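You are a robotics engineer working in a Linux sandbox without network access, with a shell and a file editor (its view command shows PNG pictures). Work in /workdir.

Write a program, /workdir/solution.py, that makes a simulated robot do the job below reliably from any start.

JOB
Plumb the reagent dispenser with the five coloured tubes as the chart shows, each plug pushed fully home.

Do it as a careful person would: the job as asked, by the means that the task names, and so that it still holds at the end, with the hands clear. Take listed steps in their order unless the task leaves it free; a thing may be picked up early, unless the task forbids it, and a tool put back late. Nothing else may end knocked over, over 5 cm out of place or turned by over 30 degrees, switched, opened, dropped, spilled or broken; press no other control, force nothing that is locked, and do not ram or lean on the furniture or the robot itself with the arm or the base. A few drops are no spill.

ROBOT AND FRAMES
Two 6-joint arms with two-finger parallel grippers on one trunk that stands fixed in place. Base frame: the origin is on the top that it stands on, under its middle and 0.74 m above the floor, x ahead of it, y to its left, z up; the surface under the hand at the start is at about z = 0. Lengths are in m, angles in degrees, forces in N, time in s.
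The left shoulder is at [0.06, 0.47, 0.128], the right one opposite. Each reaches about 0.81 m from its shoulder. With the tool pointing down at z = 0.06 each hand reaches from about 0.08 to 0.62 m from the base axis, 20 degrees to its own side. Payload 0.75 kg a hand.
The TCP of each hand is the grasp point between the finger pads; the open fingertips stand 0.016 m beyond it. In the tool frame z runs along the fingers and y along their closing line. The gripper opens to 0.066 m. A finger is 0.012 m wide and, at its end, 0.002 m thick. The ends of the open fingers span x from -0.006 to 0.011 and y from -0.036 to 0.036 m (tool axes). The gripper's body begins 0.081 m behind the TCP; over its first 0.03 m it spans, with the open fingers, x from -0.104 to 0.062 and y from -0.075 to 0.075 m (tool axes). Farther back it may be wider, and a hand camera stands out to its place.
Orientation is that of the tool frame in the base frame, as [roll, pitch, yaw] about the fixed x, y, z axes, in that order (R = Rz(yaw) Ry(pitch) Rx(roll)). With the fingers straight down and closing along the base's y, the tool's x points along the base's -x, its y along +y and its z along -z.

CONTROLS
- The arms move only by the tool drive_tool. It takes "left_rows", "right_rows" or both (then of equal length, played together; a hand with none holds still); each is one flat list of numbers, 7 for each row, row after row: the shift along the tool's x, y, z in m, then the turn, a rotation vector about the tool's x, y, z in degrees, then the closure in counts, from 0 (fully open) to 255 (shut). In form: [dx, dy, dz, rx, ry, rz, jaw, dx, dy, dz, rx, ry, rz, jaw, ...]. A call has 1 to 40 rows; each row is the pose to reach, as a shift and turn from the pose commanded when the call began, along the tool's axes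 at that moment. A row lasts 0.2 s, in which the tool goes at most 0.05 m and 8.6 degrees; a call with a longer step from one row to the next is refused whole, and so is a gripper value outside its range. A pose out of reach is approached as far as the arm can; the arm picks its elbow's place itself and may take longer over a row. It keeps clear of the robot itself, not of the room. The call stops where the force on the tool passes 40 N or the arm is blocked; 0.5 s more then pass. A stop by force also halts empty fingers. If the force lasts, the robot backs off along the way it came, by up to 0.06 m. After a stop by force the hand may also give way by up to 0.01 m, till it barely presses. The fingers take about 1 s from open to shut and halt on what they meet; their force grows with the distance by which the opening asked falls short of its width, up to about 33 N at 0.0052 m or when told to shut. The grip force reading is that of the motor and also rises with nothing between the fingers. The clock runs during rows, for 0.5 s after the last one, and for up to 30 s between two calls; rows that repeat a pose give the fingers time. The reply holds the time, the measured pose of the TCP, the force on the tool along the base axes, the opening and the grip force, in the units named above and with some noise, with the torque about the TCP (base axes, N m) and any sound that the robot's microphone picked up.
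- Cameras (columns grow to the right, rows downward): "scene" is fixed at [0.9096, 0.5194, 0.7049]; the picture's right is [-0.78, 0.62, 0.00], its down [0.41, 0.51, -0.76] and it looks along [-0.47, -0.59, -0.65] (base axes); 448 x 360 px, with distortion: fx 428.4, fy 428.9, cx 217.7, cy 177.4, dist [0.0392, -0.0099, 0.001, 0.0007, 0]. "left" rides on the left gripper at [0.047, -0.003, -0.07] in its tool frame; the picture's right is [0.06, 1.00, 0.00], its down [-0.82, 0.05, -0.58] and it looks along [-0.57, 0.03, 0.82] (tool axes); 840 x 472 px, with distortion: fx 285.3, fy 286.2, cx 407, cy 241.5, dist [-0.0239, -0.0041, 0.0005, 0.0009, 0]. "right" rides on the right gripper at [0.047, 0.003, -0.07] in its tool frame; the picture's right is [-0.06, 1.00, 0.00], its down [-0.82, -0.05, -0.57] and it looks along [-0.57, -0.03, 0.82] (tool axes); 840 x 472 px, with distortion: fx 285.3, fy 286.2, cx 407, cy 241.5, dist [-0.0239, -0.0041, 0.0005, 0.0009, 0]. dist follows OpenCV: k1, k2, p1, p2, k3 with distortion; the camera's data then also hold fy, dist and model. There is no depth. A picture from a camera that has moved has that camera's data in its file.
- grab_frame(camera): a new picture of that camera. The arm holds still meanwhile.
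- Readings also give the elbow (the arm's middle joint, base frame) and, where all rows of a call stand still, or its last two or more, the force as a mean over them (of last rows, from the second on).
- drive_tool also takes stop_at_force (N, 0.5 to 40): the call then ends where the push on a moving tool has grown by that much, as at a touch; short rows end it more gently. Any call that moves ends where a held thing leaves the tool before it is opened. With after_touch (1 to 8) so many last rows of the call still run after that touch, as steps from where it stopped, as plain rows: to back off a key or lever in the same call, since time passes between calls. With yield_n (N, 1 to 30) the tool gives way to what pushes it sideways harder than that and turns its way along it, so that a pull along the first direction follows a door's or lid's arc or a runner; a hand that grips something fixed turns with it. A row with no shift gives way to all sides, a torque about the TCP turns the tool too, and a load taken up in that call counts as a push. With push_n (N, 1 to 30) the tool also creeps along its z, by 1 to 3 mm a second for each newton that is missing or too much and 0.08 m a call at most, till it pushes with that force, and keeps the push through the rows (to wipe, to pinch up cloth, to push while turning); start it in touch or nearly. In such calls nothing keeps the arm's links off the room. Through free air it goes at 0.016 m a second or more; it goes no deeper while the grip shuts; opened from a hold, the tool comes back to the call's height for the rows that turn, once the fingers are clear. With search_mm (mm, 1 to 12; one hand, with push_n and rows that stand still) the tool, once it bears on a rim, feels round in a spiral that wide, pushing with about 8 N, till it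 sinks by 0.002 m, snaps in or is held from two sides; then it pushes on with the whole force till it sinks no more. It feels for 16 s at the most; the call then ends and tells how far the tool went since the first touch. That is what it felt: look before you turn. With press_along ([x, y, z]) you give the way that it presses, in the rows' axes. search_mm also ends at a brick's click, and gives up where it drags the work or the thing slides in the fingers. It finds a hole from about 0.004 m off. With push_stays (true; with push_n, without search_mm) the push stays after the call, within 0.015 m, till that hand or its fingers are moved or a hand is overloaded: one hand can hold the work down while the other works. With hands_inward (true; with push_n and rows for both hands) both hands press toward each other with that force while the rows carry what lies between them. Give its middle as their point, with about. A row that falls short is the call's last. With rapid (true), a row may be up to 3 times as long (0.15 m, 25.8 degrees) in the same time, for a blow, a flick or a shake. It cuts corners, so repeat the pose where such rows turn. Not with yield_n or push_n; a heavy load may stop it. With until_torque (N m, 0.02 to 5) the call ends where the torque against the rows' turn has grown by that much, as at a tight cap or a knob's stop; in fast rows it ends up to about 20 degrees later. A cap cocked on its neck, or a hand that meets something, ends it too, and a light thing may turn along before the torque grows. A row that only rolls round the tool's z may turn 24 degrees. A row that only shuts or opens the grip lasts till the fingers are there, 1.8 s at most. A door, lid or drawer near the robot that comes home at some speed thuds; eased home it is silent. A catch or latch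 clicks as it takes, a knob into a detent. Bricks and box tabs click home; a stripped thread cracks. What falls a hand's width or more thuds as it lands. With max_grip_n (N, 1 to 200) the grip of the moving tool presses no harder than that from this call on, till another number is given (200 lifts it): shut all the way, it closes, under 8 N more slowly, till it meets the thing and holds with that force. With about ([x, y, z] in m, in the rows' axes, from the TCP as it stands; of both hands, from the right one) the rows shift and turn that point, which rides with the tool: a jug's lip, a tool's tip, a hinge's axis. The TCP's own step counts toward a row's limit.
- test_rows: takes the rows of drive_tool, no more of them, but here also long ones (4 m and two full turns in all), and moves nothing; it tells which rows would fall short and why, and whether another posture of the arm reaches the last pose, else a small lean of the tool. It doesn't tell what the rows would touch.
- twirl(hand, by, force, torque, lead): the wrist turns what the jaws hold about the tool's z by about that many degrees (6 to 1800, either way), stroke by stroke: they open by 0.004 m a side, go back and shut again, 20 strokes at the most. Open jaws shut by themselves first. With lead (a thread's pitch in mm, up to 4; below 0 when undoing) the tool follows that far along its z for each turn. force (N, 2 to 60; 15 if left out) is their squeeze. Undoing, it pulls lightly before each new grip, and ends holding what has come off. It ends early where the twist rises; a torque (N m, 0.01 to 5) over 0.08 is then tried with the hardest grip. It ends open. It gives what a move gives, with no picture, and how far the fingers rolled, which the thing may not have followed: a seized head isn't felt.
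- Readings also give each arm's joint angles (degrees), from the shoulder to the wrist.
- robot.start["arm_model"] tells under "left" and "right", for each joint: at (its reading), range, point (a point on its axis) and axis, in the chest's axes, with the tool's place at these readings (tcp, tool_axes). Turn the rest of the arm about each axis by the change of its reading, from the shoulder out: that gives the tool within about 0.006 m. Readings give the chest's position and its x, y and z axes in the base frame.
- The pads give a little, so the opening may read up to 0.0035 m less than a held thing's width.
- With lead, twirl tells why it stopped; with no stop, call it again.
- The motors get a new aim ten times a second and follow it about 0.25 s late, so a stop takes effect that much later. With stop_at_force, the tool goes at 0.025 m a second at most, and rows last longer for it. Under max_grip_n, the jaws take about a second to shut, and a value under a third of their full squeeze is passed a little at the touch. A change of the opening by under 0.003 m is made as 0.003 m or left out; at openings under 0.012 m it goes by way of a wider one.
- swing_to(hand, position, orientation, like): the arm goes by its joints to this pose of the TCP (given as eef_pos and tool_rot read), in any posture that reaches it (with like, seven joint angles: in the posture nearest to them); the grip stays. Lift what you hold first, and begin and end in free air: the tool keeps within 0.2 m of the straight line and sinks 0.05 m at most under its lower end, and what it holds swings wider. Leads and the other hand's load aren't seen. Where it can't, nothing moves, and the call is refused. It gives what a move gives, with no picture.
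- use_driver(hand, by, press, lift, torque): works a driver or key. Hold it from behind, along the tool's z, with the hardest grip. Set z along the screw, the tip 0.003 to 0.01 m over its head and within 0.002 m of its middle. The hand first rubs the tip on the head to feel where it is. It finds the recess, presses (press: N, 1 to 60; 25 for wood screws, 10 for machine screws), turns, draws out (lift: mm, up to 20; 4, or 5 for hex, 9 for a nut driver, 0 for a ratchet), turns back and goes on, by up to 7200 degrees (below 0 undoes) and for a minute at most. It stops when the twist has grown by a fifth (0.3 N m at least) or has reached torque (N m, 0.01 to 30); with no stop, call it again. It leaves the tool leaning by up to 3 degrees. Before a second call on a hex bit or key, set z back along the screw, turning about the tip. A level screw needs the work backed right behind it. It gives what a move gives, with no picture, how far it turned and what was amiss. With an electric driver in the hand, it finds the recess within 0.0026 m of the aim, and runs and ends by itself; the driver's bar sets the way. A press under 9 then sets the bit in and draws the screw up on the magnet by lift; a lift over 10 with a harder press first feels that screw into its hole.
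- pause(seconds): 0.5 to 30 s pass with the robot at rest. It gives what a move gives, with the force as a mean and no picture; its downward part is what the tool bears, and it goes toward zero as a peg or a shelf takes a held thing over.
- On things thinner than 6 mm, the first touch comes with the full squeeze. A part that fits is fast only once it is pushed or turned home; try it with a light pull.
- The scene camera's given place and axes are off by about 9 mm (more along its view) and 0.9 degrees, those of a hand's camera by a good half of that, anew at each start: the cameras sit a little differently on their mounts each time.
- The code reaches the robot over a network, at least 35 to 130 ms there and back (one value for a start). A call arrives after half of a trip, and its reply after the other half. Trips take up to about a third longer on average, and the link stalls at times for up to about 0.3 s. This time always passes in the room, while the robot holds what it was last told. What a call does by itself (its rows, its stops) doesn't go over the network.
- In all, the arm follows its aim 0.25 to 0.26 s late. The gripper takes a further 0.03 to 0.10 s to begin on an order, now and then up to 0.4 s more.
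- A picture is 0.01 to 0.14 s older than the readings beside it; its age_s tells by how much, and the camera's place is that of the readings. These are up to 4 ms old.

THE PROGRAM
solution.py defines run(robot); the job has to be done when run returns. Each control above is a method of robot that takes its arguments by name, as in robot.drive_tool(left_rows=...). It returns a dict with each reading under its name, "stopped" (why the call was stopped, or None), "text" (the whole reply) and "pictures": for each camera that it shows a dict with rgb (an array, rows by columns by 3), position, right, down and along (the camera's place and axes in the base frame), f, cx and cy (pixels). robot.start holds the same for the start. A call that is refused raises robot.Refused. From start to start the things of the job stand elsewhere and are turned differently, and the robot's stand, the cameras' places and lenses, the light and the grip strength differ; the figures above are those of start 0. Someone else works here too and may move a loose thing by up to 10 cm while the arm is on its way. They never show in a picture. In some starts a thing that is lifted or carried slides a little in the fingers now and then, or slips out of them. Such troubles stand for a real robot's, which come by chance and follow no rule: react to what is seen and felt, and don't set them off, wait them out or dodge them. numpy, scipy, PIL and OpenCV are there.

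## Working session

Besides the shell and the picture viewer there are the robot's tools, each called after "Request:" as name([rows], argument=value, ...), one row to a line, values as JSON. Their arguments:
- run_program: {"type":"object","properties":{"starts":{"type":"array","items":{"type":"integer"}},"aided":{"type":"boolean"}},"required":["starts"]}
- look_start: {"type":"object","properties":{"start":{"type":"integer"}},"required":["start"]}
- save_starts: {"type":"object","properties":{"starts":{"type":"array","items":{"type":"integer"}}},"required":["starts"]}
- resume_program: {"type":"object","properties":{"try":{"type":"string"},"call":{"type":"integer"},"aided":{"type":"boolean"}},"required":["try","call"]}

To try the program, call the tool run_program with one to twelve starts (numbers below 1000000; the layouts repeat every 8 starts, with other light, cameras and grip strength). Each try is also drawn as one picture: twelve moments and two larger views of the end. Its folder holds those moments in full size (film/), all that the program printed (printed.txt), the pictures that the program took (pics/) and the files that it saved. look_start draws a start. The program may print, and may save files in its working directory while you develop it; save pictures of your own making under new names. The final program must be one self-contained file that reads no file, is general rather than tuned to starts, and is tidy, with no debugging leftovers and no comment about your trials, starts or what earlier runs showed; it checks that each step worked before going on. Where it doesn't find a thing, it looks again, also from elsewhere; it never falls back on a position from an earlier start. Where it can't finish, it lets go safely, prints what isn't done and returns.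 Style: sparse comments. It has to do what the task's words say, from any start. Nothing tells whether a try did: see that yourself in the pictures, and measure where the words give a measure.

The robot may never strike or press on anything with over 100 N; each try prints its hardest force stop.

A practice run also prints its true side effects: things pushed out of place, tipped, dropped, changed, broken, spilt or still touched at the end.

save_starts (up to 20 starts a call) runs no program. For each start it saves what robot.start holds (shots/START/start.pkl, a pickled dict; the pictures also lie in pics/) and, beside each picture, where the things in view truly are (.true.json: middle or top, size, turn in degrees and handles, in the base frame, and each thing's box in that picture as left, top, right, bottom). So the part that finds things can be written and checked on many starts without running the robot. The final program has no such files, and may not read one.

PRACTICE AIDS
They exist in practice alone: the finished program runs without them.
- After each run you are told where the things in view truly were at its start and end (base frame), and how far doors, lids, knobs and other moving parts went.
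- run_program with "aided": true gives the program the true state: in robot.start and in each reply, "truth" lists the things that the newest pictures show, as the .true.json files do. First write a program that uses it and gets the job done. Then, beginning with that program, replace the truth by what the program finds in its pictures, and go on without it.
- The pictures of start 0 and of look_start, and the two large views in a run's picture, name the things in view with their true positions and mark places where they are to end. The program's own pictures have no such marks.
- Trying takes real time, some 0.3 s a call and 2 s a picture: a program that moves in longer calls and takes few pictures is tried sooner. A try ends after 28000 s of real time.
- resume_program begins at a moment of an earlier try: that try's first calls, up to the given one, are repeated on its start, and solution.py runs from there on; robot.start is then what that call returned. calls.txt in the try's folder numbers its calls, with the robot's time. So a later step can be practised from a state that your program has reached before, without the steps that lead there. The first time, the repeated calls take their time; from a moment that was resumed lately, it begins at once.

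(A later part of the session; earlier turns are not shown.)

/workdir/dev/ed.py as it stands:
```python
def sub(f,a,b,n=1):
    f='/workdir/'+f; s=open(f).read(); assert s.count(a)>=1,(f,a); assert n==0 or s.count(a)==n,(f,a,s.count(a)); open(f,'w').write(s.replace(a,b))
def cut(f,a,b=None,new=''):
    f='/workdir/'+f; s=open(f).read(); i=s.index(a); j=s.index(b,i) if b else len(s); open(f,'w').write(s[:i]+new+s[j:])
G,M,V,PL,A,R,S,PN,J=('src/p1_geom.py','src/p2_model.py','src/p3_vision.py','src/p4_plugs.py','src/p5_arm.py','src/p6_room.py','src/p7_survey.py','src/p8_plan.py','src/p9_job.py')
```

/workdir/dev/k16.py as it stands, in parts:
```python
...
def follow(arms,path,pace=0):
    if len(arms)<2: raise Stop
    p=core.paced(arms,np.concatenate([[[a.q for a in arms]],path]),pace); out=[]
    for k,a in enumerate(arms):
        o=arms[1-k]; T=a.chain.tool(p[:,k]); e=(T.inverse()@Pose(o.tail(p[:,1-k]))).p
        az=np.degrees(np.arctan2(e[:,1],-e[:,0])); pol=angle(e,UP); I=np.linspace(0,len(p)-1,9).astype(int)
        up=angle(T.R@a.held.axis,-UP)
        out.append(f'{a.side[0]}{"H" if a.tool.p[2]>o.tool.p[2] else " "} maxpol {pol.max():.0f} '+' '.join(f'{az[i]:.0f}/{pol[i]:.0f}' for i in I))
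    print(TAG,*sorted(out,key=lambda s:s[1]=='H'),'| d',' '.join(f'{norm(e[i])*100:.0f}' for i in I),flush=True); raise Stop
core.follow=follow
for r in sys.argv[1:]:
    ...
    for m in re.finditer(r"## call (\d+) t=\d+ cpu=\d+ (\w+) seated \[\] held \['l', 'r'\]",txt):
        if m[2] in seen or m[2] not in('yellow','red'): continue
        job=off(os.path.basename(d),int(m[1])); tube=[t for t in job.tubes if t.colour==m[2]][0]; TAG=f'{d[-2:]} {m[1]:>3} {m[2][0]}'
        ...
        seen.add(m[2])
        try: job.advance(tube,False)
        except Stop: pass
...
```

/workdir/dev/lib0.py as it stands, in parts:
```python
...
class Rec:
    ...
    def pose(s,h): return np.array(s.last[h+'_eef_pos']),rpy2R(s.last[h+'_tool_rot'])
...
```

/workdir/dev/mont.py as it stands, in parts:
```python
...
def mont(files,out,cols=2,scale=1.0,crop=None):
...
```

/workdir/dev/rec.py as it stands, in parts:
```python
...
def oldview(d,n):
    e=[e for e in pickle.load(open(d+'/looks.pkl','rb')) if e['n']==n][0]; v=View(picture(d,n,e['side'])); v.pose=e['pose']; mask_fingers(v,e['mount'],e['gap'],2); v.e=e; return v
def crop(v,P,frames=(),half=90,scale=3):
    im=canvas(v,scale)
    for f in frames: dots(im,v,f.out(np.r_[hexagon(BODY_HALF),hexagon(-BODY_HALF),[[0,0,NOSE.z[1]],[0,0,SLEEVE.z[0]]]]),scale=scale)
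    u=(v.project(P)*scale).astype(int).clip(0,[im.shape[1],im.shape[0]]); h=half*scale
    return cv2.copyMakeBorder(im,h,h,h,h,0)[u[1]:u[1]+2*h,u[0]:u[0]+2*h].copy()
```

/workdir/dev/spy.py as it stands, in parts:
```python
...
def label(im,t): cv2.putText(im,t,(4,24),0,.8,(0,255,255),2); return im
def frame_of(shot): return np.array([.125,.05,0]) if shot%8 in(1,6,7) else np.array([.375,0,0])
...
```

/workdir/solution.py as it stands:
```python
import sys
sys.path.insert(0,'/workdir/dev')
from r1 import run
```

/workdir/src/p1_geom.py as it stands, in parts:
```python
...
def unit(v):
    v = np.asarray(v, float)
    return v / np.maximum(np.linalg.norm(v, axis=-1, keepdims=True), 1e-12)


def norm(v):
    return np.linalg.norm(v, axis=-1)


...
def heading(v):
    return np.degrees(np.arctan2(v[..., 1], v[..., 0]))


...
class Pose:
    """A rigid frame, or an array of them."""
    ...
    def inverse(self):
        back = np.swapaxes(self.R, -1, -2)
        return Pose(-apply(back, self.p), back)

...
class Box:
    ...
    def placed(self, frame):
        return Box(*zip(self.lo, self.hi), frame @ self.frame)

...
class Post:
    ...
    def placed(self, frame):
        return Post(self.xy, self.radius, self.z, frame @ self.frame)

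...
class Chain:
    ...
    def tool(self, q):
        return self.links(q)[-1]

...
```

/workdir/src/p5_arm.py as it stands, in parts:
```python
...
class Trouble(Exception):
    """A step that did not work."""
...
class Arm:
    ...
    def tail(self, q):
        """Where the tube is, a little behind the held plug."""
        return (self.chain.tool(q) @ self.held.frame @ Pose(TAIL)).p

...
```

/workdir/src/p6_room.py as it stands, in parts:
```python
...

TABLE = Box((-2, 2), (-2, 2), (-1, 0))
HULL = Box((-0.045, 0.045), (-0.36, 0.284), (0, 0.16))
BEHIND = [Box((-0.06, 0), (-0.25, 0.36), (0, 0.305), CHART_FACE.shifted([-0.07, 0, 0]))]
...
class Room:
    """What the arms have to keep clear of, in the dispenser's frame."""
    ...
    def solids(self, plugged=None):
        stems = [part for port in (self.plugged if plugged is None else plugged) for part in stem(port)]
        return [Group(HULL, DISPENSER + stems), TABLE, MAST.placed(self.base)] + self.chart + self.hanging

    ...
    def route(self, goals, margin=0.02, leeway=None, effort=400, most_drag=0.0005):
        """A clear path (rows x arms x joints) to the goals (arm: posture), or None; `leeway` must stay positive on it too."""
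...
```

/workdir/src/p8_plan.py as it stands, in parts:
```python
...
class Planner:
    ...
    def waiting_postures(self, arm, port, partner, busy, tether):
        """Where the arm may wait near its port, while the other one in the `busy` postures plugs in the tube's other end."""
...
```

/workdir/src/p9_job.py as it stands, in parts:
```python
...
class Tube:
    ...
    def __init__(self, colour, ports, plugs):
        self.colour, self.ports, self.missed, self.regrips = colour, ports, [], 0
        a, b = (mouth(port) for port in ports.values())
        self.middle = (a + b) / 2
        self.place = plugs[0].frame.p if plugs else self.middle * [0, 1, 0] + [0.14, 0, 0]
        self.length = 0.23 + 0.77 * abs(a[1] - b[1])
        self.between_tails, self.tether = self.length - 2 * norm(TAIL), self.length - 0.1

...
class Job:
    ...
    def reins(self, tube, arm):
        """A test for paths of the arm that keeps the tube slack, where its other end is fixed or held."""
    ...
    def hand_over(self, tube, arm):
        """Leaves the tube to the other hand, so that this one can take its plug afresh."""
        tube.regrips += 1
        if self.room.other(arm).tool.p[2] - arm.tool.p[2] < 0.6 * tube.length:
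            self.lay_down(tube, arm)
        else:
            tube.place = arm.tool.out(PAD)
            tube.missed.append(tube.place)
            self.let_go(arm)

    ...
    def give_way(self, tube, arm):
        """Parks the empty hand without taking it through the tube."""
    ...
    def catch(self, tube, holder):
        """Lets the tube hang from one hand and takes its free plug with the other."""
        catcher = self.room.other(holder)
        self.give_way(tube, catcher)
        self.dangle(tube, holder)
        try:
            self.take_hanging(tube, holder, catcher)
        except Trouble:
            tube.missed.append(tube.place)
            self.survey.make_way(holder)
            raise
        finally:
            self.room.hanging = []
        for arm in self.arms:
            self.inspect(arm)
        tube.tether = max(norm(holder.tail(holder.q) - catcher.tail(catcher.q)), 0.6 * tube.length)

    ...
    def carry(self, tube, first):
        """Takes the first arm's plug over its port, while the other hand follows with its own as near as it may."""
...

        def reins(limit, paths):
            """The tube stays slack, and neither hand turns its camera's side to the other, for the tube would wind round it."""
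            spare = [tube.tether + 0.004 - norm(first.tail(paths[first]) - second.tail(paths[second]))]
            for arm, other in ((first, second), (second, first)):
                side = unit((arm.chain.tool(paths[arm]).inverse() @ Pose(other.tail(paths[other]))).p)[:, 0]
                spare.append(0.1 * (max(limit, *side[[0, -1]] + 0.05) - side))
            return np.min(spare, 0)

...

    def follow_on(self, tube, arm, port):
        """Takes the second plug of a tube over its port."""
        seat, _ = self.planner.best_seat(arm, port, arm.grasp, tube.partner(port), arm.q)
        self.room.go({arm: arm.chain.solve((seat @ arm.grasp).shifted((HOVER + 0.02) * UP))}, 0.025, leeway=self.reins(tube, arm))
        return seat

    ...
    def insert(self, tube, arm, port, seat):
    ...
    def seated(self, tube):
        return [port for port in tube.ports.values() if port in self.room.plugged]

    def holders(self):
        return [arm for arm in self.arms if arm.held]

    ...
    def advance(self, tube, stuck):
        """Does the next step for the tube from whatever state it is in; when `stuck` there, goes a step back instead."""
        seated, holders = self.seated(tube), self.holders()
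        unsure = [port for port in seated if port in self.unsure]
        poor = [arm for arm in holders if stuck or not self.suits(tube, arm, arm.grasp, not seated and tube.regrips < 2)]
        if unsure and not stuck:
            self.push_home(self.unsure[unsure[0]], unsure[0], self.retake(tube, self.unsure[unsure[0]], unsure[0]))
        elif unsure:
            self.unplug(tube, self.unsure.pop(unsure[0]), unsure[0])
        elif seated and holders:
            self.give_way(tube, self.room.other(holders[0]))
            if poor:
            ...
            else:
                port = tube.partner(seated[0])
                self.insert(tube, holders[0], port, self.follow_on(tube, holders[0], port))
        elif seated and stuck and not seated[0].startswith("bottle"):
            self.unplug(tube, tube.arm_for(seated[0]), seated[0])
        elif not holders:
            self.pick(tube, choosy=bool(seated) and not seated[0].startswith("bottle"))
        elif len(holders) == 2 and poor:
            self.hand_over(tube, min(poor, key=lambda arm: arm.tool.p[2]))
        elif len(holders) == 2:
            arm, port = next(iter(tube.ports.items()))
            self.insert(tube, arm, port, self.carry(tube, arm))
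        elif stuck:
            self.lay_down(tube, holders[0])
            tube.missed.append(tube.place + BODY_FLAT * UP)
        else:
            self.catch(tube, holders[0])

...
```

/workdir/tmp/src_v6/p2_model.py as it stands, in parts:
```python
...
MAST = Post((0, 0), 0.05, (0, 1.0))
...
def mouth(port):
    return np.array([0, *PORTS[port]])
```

View /workdir/tmp/m.png

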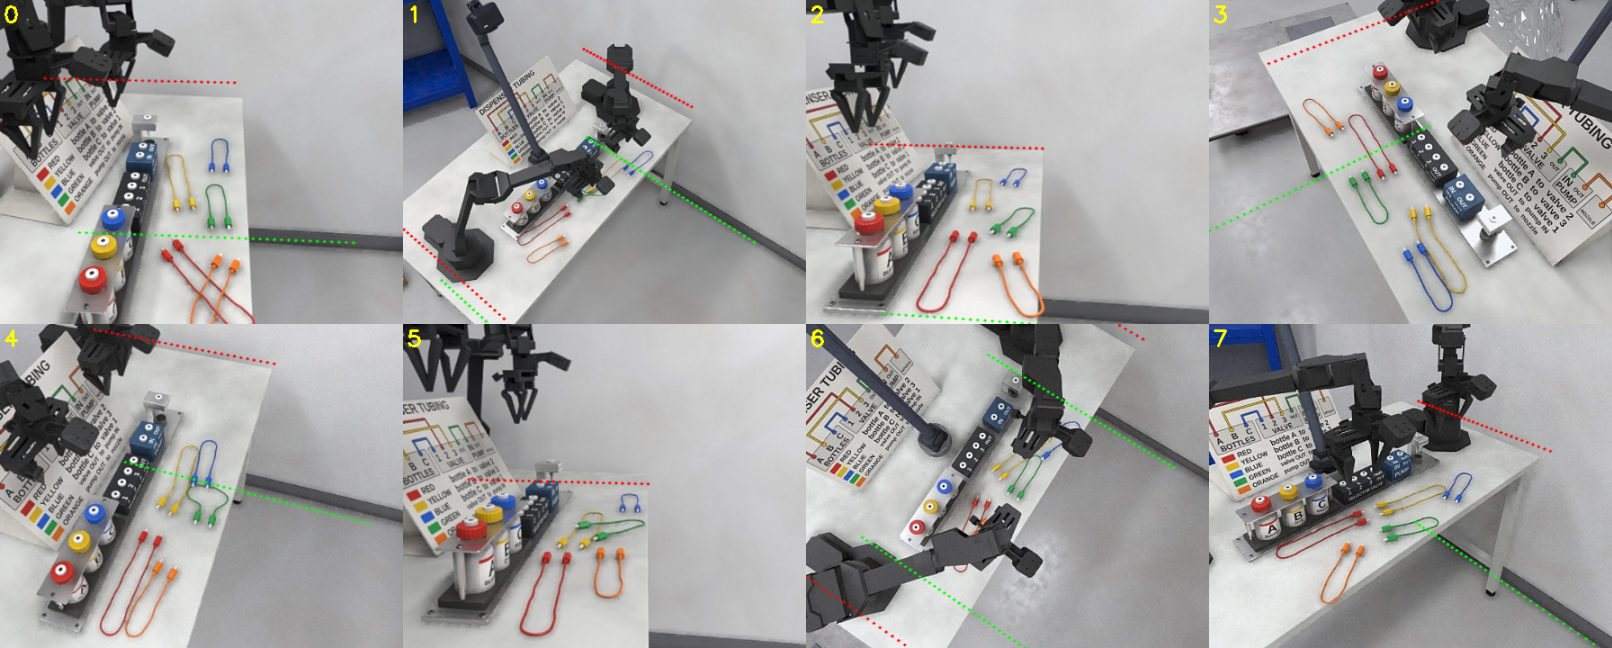

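```bash
cd /workdir/dev; python - <<'E'
from spy import *
d='/workdir/runs/041_start57'; F=frame_of(57); ims=[]
for n in (75,76,77,78):
    v=oldview(d,n); print(n,[((np.array(t['centre'])-F-mouth('valve 2')).round(3).tolist(),t['yaw'],t['tilt']) for t in v.e['truth'] if t['name']=='red plug'],heading(v.pose.R[:,2]).round())
    ims.append(label(crop(v,mouth('valve 2')+.01*UP,[],70,3)[::-1,::-1].copy(),str(n)))
mont.mont(ims,'/workdir/tmp/m.png',4,.9)
E
```

```text
75 [([0.003, -0.259, 0.099], -72.0, 1), ([0.001, 0.001, 0.023], -107.0, 4)] -122.0
76 [([0.002, -0.26, 0.098], -72.0, 1), ([0.001, 0.004, 0.025], -96.0, 8)] -123.0
77 [([0.002, -0.26, 0.098], -72.0, 1), ([-0.002, -0.002, 0.017], -96.0, 9)] -123.0
78 [([0.002, -0.26, 0.098], -72.0, 1), ([-0.019, -0.023, 0.008], -31.0, 53)] -123.0
```

View /workdir/tmp/m.png

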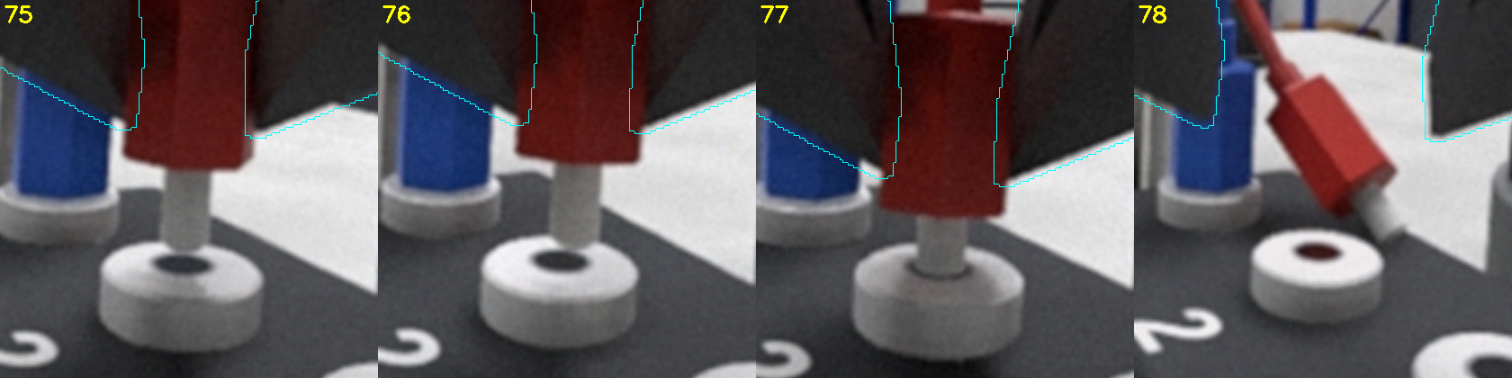

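```bash
cd /workdir; cp -r src tmp/src_v7; cd dev; python - <<'E'
from ed import *
sub(R,"TABLE = Box((-2, 2), (-2, 2), (-1, 0))\n","TABLE, WALL = Box((-2, 2), (-2, 2), (-1, 0)), Box((-2, 2), (0.61, 2), (-1, 2))\n")
sub(R,"TABLE, MAST.placed(self.base)]","TABLE, WALL, MAST.placed(self.base)]")
cut(J,"        def reins(limit, paths):","    def follow_on(",'''        def reins(limits, paths):
            """The tube stays slack, and leads to neither hand's camera side nor behind it, for it would wind round the hand."""
            span = norm(first.tail(paths[first]) - second.tail(paths[second]))
            spare = [tube.tether + 0.004 - span]
            for arm, other in ((first, second), (second, first)):
                lead = unit((arm.chain.tool(paths[arm]).inverse() @ Pose(other.tail(paths[other]))).p)[:, [0, 2]] * [1, -1]
                most = np.maximum(lead[-1], lead[0] - 4 * (span[0] - span[:, None])) + 0.05
                spare.append(0.1 * (np.maximum(limits, most) - lead).min(1))
            return np.min(spare, 0)

        postures = self.planner.waiting_postures(second, later, port, busy, tube.tether)
        for limits, drag, count in (((0.15, 0.3), 0.0005, 4), ((0.5, 0.35), 0.0005, 4), ((0.5, 0.45), 0.0015, 3), ((1, 1), 0.0015, 5)):
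            for q in postures[:count]:
                path = self.room.route({first: busy[0], second: q}, leeway=functools.partial(reins, limits), most_drag=drag)
                if path is not None:
                    follow([first, second], path, 0.025)
                    tube.way_back[:0] = list(path[::-1])
                    return seat
        raise Trouble("no clear way to the ports")

''')
sub(J,"self.colour, self.ports, self.missed, self.regrips = colour, ports, [], 0","self.colour, self.ports, self.missed, self.way_back, self.regrips = colour, ports, [], [], 0")
sub(J,"""        tube.regrips += 1
""","""        tube.regrips += 1
        if tube.way_back:
            path, tube.way_back = np.array(tube.way_back), []
            follow(list(tube.ports), path, 0.025)
""")
sub(J,"""        catcher = self.room.other(holder)
        self.give_way(tube, catcher)
""","""        catcher, tube.way_back = self.room.other(holder), []
        self.give_way(tube, catcher)
""")
sub(J,"""            self.hand_over(tube, min(poor, key=lambda arm: arm.tool.p[2]))
        elif len(holders) == 2:
            arm, port = next(iter(tube.ports.items()))
            self.insert(tube, arm, port, self.carry(tube, arm))
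""","""            self.hand_over(tube, first if stuck and tube.way_back else min(poor, key=lambda arm: arm.tool.p[2]))
        elif len(holders) == 2:
            self.insert(tube, first, tube.ports[first], self.carry(tube, first))
""")
sub(J,"""        seated, holders = self.seated(tube), self.holders()
        unsure""","""        seated, holders, first = self.seated(tube), self.holders(), next(iter(tube.ports))
        unsure""")
E
sed -i 's/    for t in job.tubes: t.regrips=getattr(t,.regrips.,0)/    for t in job.tubes: t.regrips=getattr(t,"regrips",0); t.way_back=getattr(t,"way_back",[])/' spy.py
sed -i "s/if m\[2\] in seen or m\[2\] not in('yellow','red'): continue/if m[2] in seen: continue/" k16.py
python - <<'E'
s=open('/workdir/dev/k16.py').read()
s=s.replace("print(TAG,*sorted","print(TAG,f'cpu{time.process_time()-T0:.0f} n{N[0]}',*sorted").replace("        try: job.advance","        T0=time.process_time(); N[0]=0\n        try: job.advance").replace("core.follow=follow","core.follow=follow; N=[0]; r0=Room.route\ndef route(*a,**k): N[0]+=1; return r0(*a,**k)\nRoom.route=route").replace("len(p)-1,9)","len(p)-1,7)")
open('/workdir/dev/k16.py','w').write(s)
E
python k16.py 041
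```

```text
56  78 o cpu0 n1 l  maxpol 126 -0/126 -4/106 -8/102 -10/94 -10/78 -5/57 21/29 rH maxpol 101 -17/101 -26/79 -43/66 -50/52 -29/36 3/48 3/73 | d 22 19 14 11 8 8 11
56 168 b cpu0 n1 r  maxpol 130 -8/130 -9/108 -9/102 -12/90 -15/74 -22/50 -44/26 lH maxpol 100 -5/100 6/76 29/64 44/41 1/28 -20/55 0/78 | d 22 18 14 10 8 8 9
56 257 r cpu4 n1 l  maxpol 125 -5/125 -28/94 -26/52 -68/65 -44/75 -8/65 12/53 rH maxpol 100 -32/100 -51/68 -109/14 -11/37 -65/50 -60/24 0/28 | d 37 28 22 23 21 24 27
56 374 y cpu4 n1 r  maxpol 121 6/121 15/106 62/105 77/98 66/55 55/70 101/96 lH maxpol 106 48/104 58/90 119/12 -50/19 -68/61 -79/58 19/57 | d 35 23 17 22 30 34 23
57  65 o cpu0 n1 l  maxpol 122 -10/122 -3/103 1/100 8/95 15/85 28/67 62/44 rH maxpol 99 -2/99 -10/77 -31/68 -48/53 -39/41 -12/49 -15/74 | d 23 19 15 11 8 8 11
57 148 b cpu0 n1 r  maxpol 122 8/122 1/102 -10/100 -20/92 -27/74 -37/39 -48/24 lH maxpol 100 4/100 15/76 46/60 51/33 -4/39 7/72 27/84 | d 22 18 13 9 7 7 9
57 235 r cpu1 n1 l  maxpol 118 -2/118 3/106 10/102 17/95 24/85 32/71 37/61 rH maxpol 102 -1/102 -15/85 -52/68 -85/46 -99/20 -34/21 -41/37 | d 38 34 29 25 23 24 27
57 413 g cpu2 n1 r  maxpol 101 50/101 64/64 73/59 55/49 -18/54 -42/50 -37/74 lH maxpol 106 -9/99 -35/96 -34/103 -28/94 -69/88 -65/85 -68/72 | d 18 11 14 18 16 14 9
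57 501 y cpu4 n1 r  maxpol 135 -12/135 -24/113 -57/85 -62/97 -73/107 -80/91 -99/90 lH maxpol 106 0/103 -18/102 19/73 42/56 55/57 79/89 78/106 | d 36 34 19 19 21 20 23
58  66 o cpu0 n1 l  maxpol 121 5/121 1/102 -2/99 -4/94 -5/81 -3/61 19/30 rH maxpol 99 -21/99 -30/77 -50/65 -60/52 -44/32 -3/41 -1/69 | d 23 20 15 12 8 8 11
58 177 b cpu0 n1 r  maxpol 128 8/128 11/107 7/100 2/89 -2/73 -10/41 -26/20 lH maxpol 100 6/100 22/76 51/60 68/34 -1/19 -13/59 3/77 | d 22 18 15 11 9 8 9
58 264 r cpu5 n1 l  maxpol 123 3/123 -6/101 -13/96 -21/72 10/63 19/71 18/55 rH maxpol 105 -1/105 -19/92 -56/77 -53/41 -46/5 93/19 -1/32 | d 39 37 31 21 26 31 27
58 354 y cpu4 n1 r  maxpol 120 -1/120 13/107 23/103 55/100 93/90 99/78 107/102 lH maxpol 107 31/107 41/105 78/74 108/22 -20/37 -19/59 21/61 | d 37 34 23 18 18 21 23
58 534 g cpu3 n1 r  maxpol 125 1/120 3/47 38/58 69/91 99/93 126/100 145/125 lH maxpol 102 -29/102 29/100 3/78 -24/41 4/48 -3/63 31/67 | d 20 14 10 9 10 13 15
59 128 o cpu0 n1 l  maxpol 123 9/123 5/102 2/100 -1/94 -3/81 -2/59 16/27 rH maxpol 103 -21/103 -31/81 -53/69 -65/55 -49/30 4/40 3/71 | d 22 19 15 11 8 8 11
60  73 o cpu0 n1 l  maxpol 125 -7/125 -9/104 -7/98 -4/87 -1/73 2/54 10/28 rH maxpol 99 -5/99 -18/74 -40/59 -54/33 -0/19 24/46 4/73 | d 23 18 14 10 8 8 11
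60 162 b cpu1 n1 r  maxpol 121 5/121 9/101 3/92 -4/79 -14/59 -26/37 -45/19 lH maxpol 99 7/99 25/73 59/50 92/19 -67/32 -35/63 -10/77 | d 22 19 14 12 10 9 9
60 248 r cpu4 n1 l  maxpol 122 -7/122 -14/111 -11/100 -16/88 -22/81 0/62 33/60 rH maxpol 101 -24/101 -35/93 -63/80 -71/66 -84/69 -79/59 9/33 | d 38 39 35 30 28 28 27
60 339 y cpu3 n1 r  maxpol 115 -3/115 -4/101 11/92 80/98 112/95 109/101 116/106 lH maxpol 104 31/104 46/92 76/61 -99/34 -72/69 -49/75 -43/73 | d 36 27 15 15 20 23 23
60 429 g cpu3 n1 r  maxpol 102 0/99 37/96 28/101 23/101 39/99 28/59 -57/60 lH maxpol 101 3/101 23/75 61/73 96/55 66/16 -16/55 -37/83 | d 18 19 17 11 10 11 8
62  80 o cpu0 n1 l  maxpol 120 -8/120 -5/100 -1/97 6/91 13/80 26/63 58/40 rH maxpol 99 -4/99 -14/74 -35/64 -49/47 -31/35 -3/49 -13/74 | d 22 19 15 10 8 8 11
62 162 b cpu0 n1 r  maxpol 120 -4/120 -10/102 -12/98 -17/90 -26/71 -51/45 -76/37 lH maxpol 101 -7/101 -0/79 26/69 37/56 16/55 14/75 28/85 | d 22 19 14 10 7 8 9
62 255 r cpu0 n1 l  maxpol 120 -1/120 3/108 10/102 17/94 23/85 31/71 38/62 rH maxpol 102 -1/102 -16/84 -52/66 -85/43 -99/20 -20/18 -27/35 | d 38 34 29 24 23 24 27
62 352 g cpu3 n1 r  maxpol 125 12/125 -20/110 -3/96 4/90 -1/67 -11/64 -42/73 lH maxpol 92 5/92 6/60 -62/43 -56/52 -42/67 -26/47 -73/74 | d 21 20 17 19 17 18 11
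62 443 y cpu5 n1 r  maxpol 129 -1/129 -33/116 -52/106 -50/93 -22/47 46/44 90/77 lH maxpol 101 -2/101 -27/57 45/45 106/9 -28/48 5/85 74/99 | d 36 33 27 27 19 26 23
63  70 o cpu0 n1 l  maxpol 127 4/127 12/107 15/101 22/91 31/79 43/64 67/47 rH maxpol 99 6/99 1/76 -17/64 -25/47 -8/42 0/56 -15/74 | d 22 18 14 10 8 9 11
63 164 b cpu1 n1 r  maxpol 120 9/120 1/102 -7/101 -17/95 -26/81 -45/49 -66/35 lH maxpol 99 3/99 11/77 38/64 45/45 14/44 11/71 26/84 | d 22 18 14 10 8 7 9
63 264 r cpu1 n1 l  maxpol 118 -9/118 -3/106 6/101 14/94 20/85 27/70 33/60 rH maxpol 101 1/101 -12/84 -47/65 -77/43 -83/22 -36/23 -41/38 | d 38 34 29 24 23 24 27
63 380 g cpu4 n1 r  maxpol 133 -4/133 3/117 30/83 19/100 26/113 20/88 -31/72 lH maxpol 87 -7/87 -29/70 -71/82 -51/38 64/34 19/34 -69/74 | d 20 19 18 22 19 13 9
63 475 y cpu3 n1 r  maxpol 128 1/128 1/88 -49/67 -66/62 -74/72 -89/76 -90/77 lH maxpol 106 9/106 48/91 86/47 62/41 78/55 63/83 76/103 | d 37 30 14 9 12 18 23
```

```bash
cd /workdir; ls; cat stub.sh; cat build.py; wc -l src/p*.py; ls tries 2>/dev/null | tail -20
```

```text
__pycache__
build.py
dev
pics
runs
shots
solution.py
src
start0
stub.sh
tmp
printf "import sys\nsys.path.insert(0,'/workdir/dev')\nfrom ${1:-full} import run\n" > /workdir/solution.py
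import glob
s=''.join(open(f).read() for f in sorted(glob.glob('/workdir/src/p*.py')))
open('/workdir/solution.py','w').write(s)
   329 src/p1_geom.py
    44 src/p2_model.py
   410 src/p3_vision.py
   264 src/p4_plugs.py
   226 src/p5_arm.py
   178 src/p6_room.py
   229 src/p7_survey.py
   201 src/p8_plan.py
   614 src/p9_job.py
  2495 total
```

```bash
cd /workdir; cat src/p1_geom.py src/p2_model.py
```

```text
"""Plumbs the reagent dispenser: five tubes, ten plugs, each pushed home and checked by eye."""
import collections
import contextlib
import copy
import functools
import itertools

import cv2
import numpy as np
from scipy import ndimage
from scipy.optimize import least_squares
from scipy.spatial.distance import cdist
from scipy.spatial.transform import Rotation

UP = np.array([0.0, 0.0, 1.0])
SIDES = ("left", "right")


# ---------------------------------------------------------------- geometry

def unit(v):
    v = np.asarray(v, float)
    return v / np.maximum(np.linalg.norm(v, axis=-1, keepdims=True), 1e-12)


def norm(v):
    return np.linalg.norm(v, axis=-1)


def turn(vector):
    return Rotation.from_rotvec(vector).as_matrix()


def turn_vector(matrix):
    return Rotation.from_matrix(matrix).as_rotvec()


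def about(axis, degrees):
    a = np.radians(degrees)
    i, j = (axis + 1) % 3, (axis + 2) % 3
    m = np.zeros(np.shape(a) + (3, 3))
    m[..., axis, axis] = 1
    m[..., i, i] = m[..., j, j] = np.cos(a)
    m[..., j, i] = np.sin(a)
    m[..., i, j] = -np.sin(a)
    return m


def rx(degrees):
    return about(0, degrees)


def ry(degrees):
    return about(1, degrees)


def rz(degrees):
    return about(2, degrees)


def apply(matrix, v):
    return np.einsum("...ij,...j->...i", matrix, v)


def heading(v):
    return np.degrees(np.arctan2(v[..., 1], v[..., 0]))


def level(degrees):
    return rz(degrees)[..., 0]


def wrap(degrees):
    return (degrees + 180) % 360 - 180


def angle(a, b):
    return np.degrees(np.arccos(np.clip(np.sum(unit(a) * unit(b), -1), -1, 1)))


def orthonormal(matrix):
    u, _, v = np.linalg.svd(matrix)
    return u @ v


def grid(**ranges):
    mesh = np.meshgrid(*ranges.values(), indexing="ij")
    return {name: m.ravel().astype(float) for name, m in zip(ranges, mesh)}


def dense(corners, step):
    """The corners with even steps of at most this size between them."""
    return np.concatenate([corners[:1]] + [np.linspace(a, b, int(np.abs(b - a).max() / step) + 2)[1:] for a, b in zip(corners, corners[1:])])


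def spaced(points, least):
    """The points, less each that is nearer than this to one kept before it."""
    kept = []
    for point in points:
        if all(norm(point - other) > least for other in kept):
            kept.append(point)
    return kept


class Pose:
    """A rigid frame, or an array of them."""

    def __init__(self, p=(0, 0, 0), R=np.eye(3)):
        self.p, self.R = np.asarray(p, float), np.asarray(R, float)

    def __matmul__(self, other):
        return Pose(self.p + apply(self.R, other.p), self.R @ other.R)

    def __getitem__(self, index):
        return Pose(self.p[index], self.R[index])

    def inverse(self):
        back = np.swapaxes(self.R, -1, -2)
        return Pose(-apply(back, self.p), back)

    def out(self, points):
        return self.p + np.asarray(points, float) @ self.R.T

    def into(self, points):
        return (np.asarray(points, float) - self.p) @ self.R

    def shifted(self, v):
        return Pose(self.p + v, self.R)

    def back(self, metres):
        return Pose(self.p - metres * self.R[..., 2], self.R)

    def nudged(self, step):
        return Pose(self.p + step[:3], turn(step[3:6]) @ self.R)

    def step_to(self, other):
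        return np.r_[other.p - self.p, turn_vector(other.R @ self.R.T)]

    def line_to(self, other, shift=0.01, degrees=3.0):
        step = self.step_to(other)
        count = int(np.ceil(max(norm(step[:3]) / shift, np.degrees(norm(step[3:])) / degrees, 1)))
        part = np.arange(1, count + 1)[:, None] / count
        return Pose(self.p + part * step[:3], turn(part * step[3:]) @ self.R)


class Box:
    def __init__(self, x, y, z, frame=Pose()):
        self.lo, self.hi = np.array([x, y, z], float).T
        self.frame = frame

    def placed(self, frame):
        return Box(*zip(self.lo, self.hi), frame @ self.frame)

    def distance(self, points):
        d = np.abs(self.frame.into(points) - (self.lo + self.hi) / 2) - (self.hi - self.lo) / 2
        return norm(np.maximum(d, 0)) + np.minimum(d.max(-1), 0)

    def hides(self, eye, points):
        o = self.frame.into(eye)
        d = self.frame.into(points) - o
        d = np.where(np.abs(d) < 1e-9, 1e-9, d)
        a, b = (self.lo + 5e-4 - o) / d, (self.hi - 5e-4 - o) / d
        near, far = np.minimum(a, b).max(-1), np.maximum(a, b).min(-1)
        return (near < far) & (near < 1) & (far > 0)


class Post:
    """A cylinder along the z axis of its frame."""

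    def __init__(self, xy, radius, z, frame=Pose()):
        self.xy, self.radius, self.z, self.frame = np.array(xy, float), radius, np.array(z, float), frame

    def placed(self, frame):
        return Post(self.xy, self.radius, self.z, frame @ self.frame)

    def distance(self, points):
        p = self.frame.into(points)
        side = norm(p[..., :2] - self.xy) - self.radius
        end = np.maximum(self.z[0] - p[..., 2], p[..., 2] - self.z[1])
        return np.hypot(np.maximum(side, 0), np.maximum(end, 0)) + np.minimum(np.maximum(side, end), 0)

    def hides(self, eye, points):
        o = self.frame.into(eye)
        d = self.frame.into(points) - o
        off = o[:2] - self.xy
        a = np.maximum(np.sum(d[..., :2] ** 2, -1), 1e-12)
        b = d[..., :2] @ off
        disc = b * b - a * (off @ off - (self.radius - 3e-4) ** 2)
        root = np.sqrt(np.maximum(disc, 0))
        dz = np.where(np.abs(d[..., 2]) < 1e-9, 1e-9, d[..., 2])
        t0, t1 = (self.z[0] + 3e-4 - o[2]) / dz, (self.z[1] - 3e-4 - o[2]) / dz
        near = np.maximum((-b - root) / a, np.minimum(t0, t1))
        far = np.minimum((-b + root) / a, np.maximum(t0, t1))
        return (disc > 0) & (near < far) & (near < 1) & (far > 0)


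class Cord:
    """A thin line, given as points along it."""

    def __init__(self, points):
        self.points = points

    def distance(self, points):
        return cdist(np.reshape(points, (-1, 3)), self.points).min(1).reshape(np.shape(points)[:-1])


class Group:
    """Solids inside a box; far from the box, only the box is measured."""

    def __init__(self, box, solids):
        self.box, self.solids = box, solids

    def distance(self, points):
        d = np.array(self.box.distance(points))
        near = d < 0.085
        d[near] = distance_to(self.solids, points[near])
        return d


def distance_to(solids, points):
    d = np.full(np.shape(points)[:-1], 1.0)
    for solid in solids:
        d = np.minimum(d, solid.distance(points))
    return d


def hidden_by(solids, eye, points):
    hidden = np.zeros(np.shape(points)[:-1], bool)
    for solid in solids:
        hidden |= solid.hides(eye, points)
    return hidden


# ---------------------------------------------------------------- arm geometry

UPPER_ARM = np.array([0.0596, 0.0, 0.3])
FOREARM = 0.3
LONGEST_REACH = 0.6045
HAND = 0.2
REAL_JOINTS = [0, 1, 3, 4, 5, 6]
STIFFNESS = np.array([75.0, 170.0, 220.0, 42.0, 52.0, 9.0])
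FULL_GAP = 0.066


class Chain:
    """Kinematics of one arm, for arrays of postures; only the wrist-bent-down branch is used."""

    def __init__(self, start, side):
        model = start["arm_model"][side]
        self.sign = np.sign(model["axis"][0][2])
        self.shoulder = Pose(np.array(model["point"][1]) + start["chest position"])
        self.offsets = np.zeros(6)
        self.low, self.high = np.array(model["range"])[REAL_JOINTS].T + [[4.0], [-4.0]]
        self.low[2], self.low[4] = 20.0, 10.0

    def changed(self, shoulder, offsets):
        other = copy.copy(self)
        other.shoulder, other.offsets = shoulder, offsets
        return other

    def links(self, q):
        q = q + self.offsets
        upper = self.shoulder.R @ rz(self.sign * q[..., 0]) @ ry(q[..., 1])
        fore = upper @ ry(q[..., 2])
        R = fore @ rz(self.sign * q[..., 3]) @ ry(q[..., 4]) @ rz(self.sign * q[..., 5])
        elbow = self.shoulder.p + upper @ UPPER_ARM
        wrist = elbow + FOREARM * fore[..., 2]
        return upper, elbow, wrist, Pose(wrist + HAND * R[..., 2], R)

    def tool(self, q):
        return self.links(q)[-1]

    def solve(self, pose):
        """Joint angles for the pose(s); NaN where out of reach."""
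        pose = self.shoulder.inverse() @ pose
        w = pose.p - HAND * pose.R[..., 2]
        upper = norm(UPPER_ARM)
        crank = np.degrees(np.arctan2(UPPER_ARM[0], UPPER_ARM[2]))
        cosine = (np.sum(w * w, -1) - upper ** 2 - FOREARM ** 2) / (2 * upper * FOREARM)
        bend = np.arccos(np.where(np.abs(cosine) < 1, cosine, np.nan))
        lean = np.arctan2(norm(w[..., :2]), w[..., 2]) - np.arctan2(FOREARM * np.sin(bend), upper + FOREARM * np.cos(bend))
        lean, bend = np.degrees(lean) - crank, np.degrees(bend) + crank
        m = np.swapaxes(rz(heading(w)) @ ry(lean + bend), -1, -2) @ pose.R
        return np.stack([self.sign * heading(w), lean, bend,
                         self.sign * np.degrees(np.arctan2(m[..., 1, 2], m[..., 0, 2])),
                         np.degrees(np.arccos(np.clip(m[..., 2, 2], -1, 1))),
                         self.sign * np.degrees(np.arctan2(m[..., 2, 1], -m[..., 2, 0]))], -1) - self.offsets

    def slack(self, q):
        """Degrees to the nearest joint limit; a wrist near full reach or near the shoulder's axis counts as near a limit."""
        wrist = self.shoulder.into(self.links(q)[2])
        out = np.sum(wrist * level(self.sign * q[..., 0]), -1)
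        reach = 400 * np.minimum(LONGEST_REACH - norm(wrist), out - 0.06)
        return np.nan_to_num(np.minimum(np.minimum(q - self.low, self.high - q).min(-1), reach), nan=-180.0)

    def spheres(self, q, gap):
        """Centres and radii of spheres that cover the arm, without the fingertips."""
        upper, elbow, wrist, tool = self.links(q)
        hand, radii = hand_spheres(gap)
        hand = tool.p[..., None, :] + hand @ np.swapaxes(tool.R, -1, -2)
        fore = wrist[..., None, :] + np.linspace(0, 1, 9)[:, None] * (elbow - wrist)[..., None, :]
        rod = self.shoulder.p + np.linspace(0.12, 0.3, 6)[:, None] * upper[..., None, :, 2]
        return np.concatenate([hand, fore, rod], -2), np.r_[radii, [0.04] * 7, 0.05, 0.055, [0.03] * 5, 0.045]

    def slop(self, q):
        """Where the joints come to rest beyond their aim: the sag, and the half width of the friction's dead band."""
        tool = self.tool(q)
        lever = norm((tool.p - 0.1 * tool.R[..., 2] - self.shoulder.p)[..., None, :2])
        sag = np.array([0, 0, 0.53, 0, 0.1, 0]) + lever * [0, 2.15, 0, 0, 0, 0]
        return sag, np.array([0.27, 0, 0.42, 0.17, 0.12, 0.28]) + lever * [0, 1.35, 0, 0, 0, 0]

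    def give(self, q, point, force):
        """How far the aims must lead the soft joints for this point of the tool to exert the force."""
        moved = (self.tool(q + 0.01 * np.eye(6)) @ Pose(point)).p - self.tool(q).out(point)
        return np.degrees(moved @ force / np.radians(0.01) / STIFFNESS)


def hand_spheres(gap):
    parts = []
    for s in (-1, 1):
        for x, y, z, r in ((0.006, 0.008, -0.012, 0.008), (0.009, 0.012, -0.027, 0.011),
                           (0.014, 0.016, -0.043, 0.012), (0.012, 0.016, -0.06, 0.013)):
            parts += [(t * x, s * (gap / 2 + y), z, r) for t in (-1, 1)]
        parts += [(t * 0.016, s * y, -0.084, 0.013) for t in (-1, 1) for y in (0.012, 0.039, 0.066)]
        parts += [(x, s * 0.015, z, 0.015) for x, z in ((-0.092, -0.107), (-0.07, -0.118))]
    parts += [(0.048, 0, -0.081, 0.014), (-0.045, 0, -0.125, 0.015)]
    parts += [(0, 0, z, 0.036) for z in (-0.115, -0.145, -0.172)]
    parts = np.array(parts)
    return parts[:, :3], parts[:, 3]


# ---------------------------------------------------------------- the things, in their own frames

# Dispenser frame: on the table under the row of ports, x to its front, y from the bottles to the nozzle.
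PORTS = {"bottle A": (-0.293, 0.119), "bottle B": (-0.225, 0.119), "bottle C": (-0.157, 0.119),
         "valve 1": (-0.072, 0.060), "valve 2": (-0.036, 0.060), "valve 3": (0.0, 0.060), "valve OUT": (0.036, 0.060),
         "pump IN": (0.102, 0.072), "pump OUT": (0.142, 0.072), "nozzle": (0.222, 0.106)}
COLLAR_RADIUS, COLLAR_HEIGHT, BORE_RADIUS = 0.0095, 0.0055, 0.0033
CAP_RADIUS, CAP_Z = 0.0204, (0.098, 0.1125)
PLATE = Box((-0.045, 0.045), (-0.36, 0.284), (0, 0.005))
VALVE = Box((-0.0305, 0.0305), (-0.0925, 0.056), (0.005, 0.053))
PUMP = Box((-0.0303, 0.0303), (0.08, 0.1643), (0.005, 0.0652))
RACK = Box((-0.03, 0.03), (-0.338, -0.112), (0.005, 0.097))
NOZZLE_HEAD = Box((-0.037, 0.021), (0.202, 0.242), (0.085, 0.1))
NOZZLE_STAND = Box((-0.037, 0.018), (0.206, 0.238), (0.005, 0.085))
CAPS = [Post((0, y), CAP_RADIUS, CAP_Z) for name, (y, _) in PORTS.items() if name.startswith("bottle")]
COLLARS = [Post((0, y), COLLAR_RADIUS, (z - COLLAR_HEIGHT, z)) for y, z in PORTS.values()]
DISPENSER = [PLATE, VALVE, PUMP, RACK, NOZZLE_HEAD, NOZZLE_STAND] + CAPS + COLLARS
BENCH = Box((-0.15, 0.4), (-0.6, 0.6), (-0.1, 0.3))
MAST = Post((0, 0), 0.05, (0, 1.0))

# Chart frame: on the table under the middle of the board's front edge; the print is placed across and up the board.
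COLOURS = ("red", "yellow", "blue", "green", "orange")
CHART_FACE = Pose(R=ry(-30))
CHART = [Box((-0.012, 0), (-0.21, 0.21), (0, 0.305), CHART_FACE), Box((-0.195, -0.12), (-0.21, 0.21), (0, 0.2))]
KEY_ACROSS, KEY_UP = -0.176, (0.121, 0.0975, 0.074, 0.0505, 0.027)
DOTS_ACROSS, DOTS_UP = np.array([-0.1765, -0.1345, -0.0925, -0.046, -0.0125, 0.021, 0.0545, 0.097, 0.131, 0.1795]), 0.191

# Plug frame: in the middle of the hexagonal body, z toward the nose, y through two corners of the hexagon.
BODY_HALF, BODY_RADIUS, BODY_FLAT = 0.011, 0.0081, 0.007
NOSE = Post((0, 0), 0.0026, (BODY_HALF, 0.021))
SLEEVE = Post((0, 0), 0.0033, (-0.019, -BODY_HALF))
TUBE_RADIUS, TAIL = 0.002, -0.035 * UP


def stem(port):
    """A seated plug with the start of its tube."""
    y, z = PORTS[port]
    return [Post((0, y), BODY_RADIUS, (0, z + 2 * BODY_HALF)), Post((0, y), SLEEVE.radius, (0, z + 0.04))]


def mouth(port):
    return np.array([0, *PORTS[port]])
```

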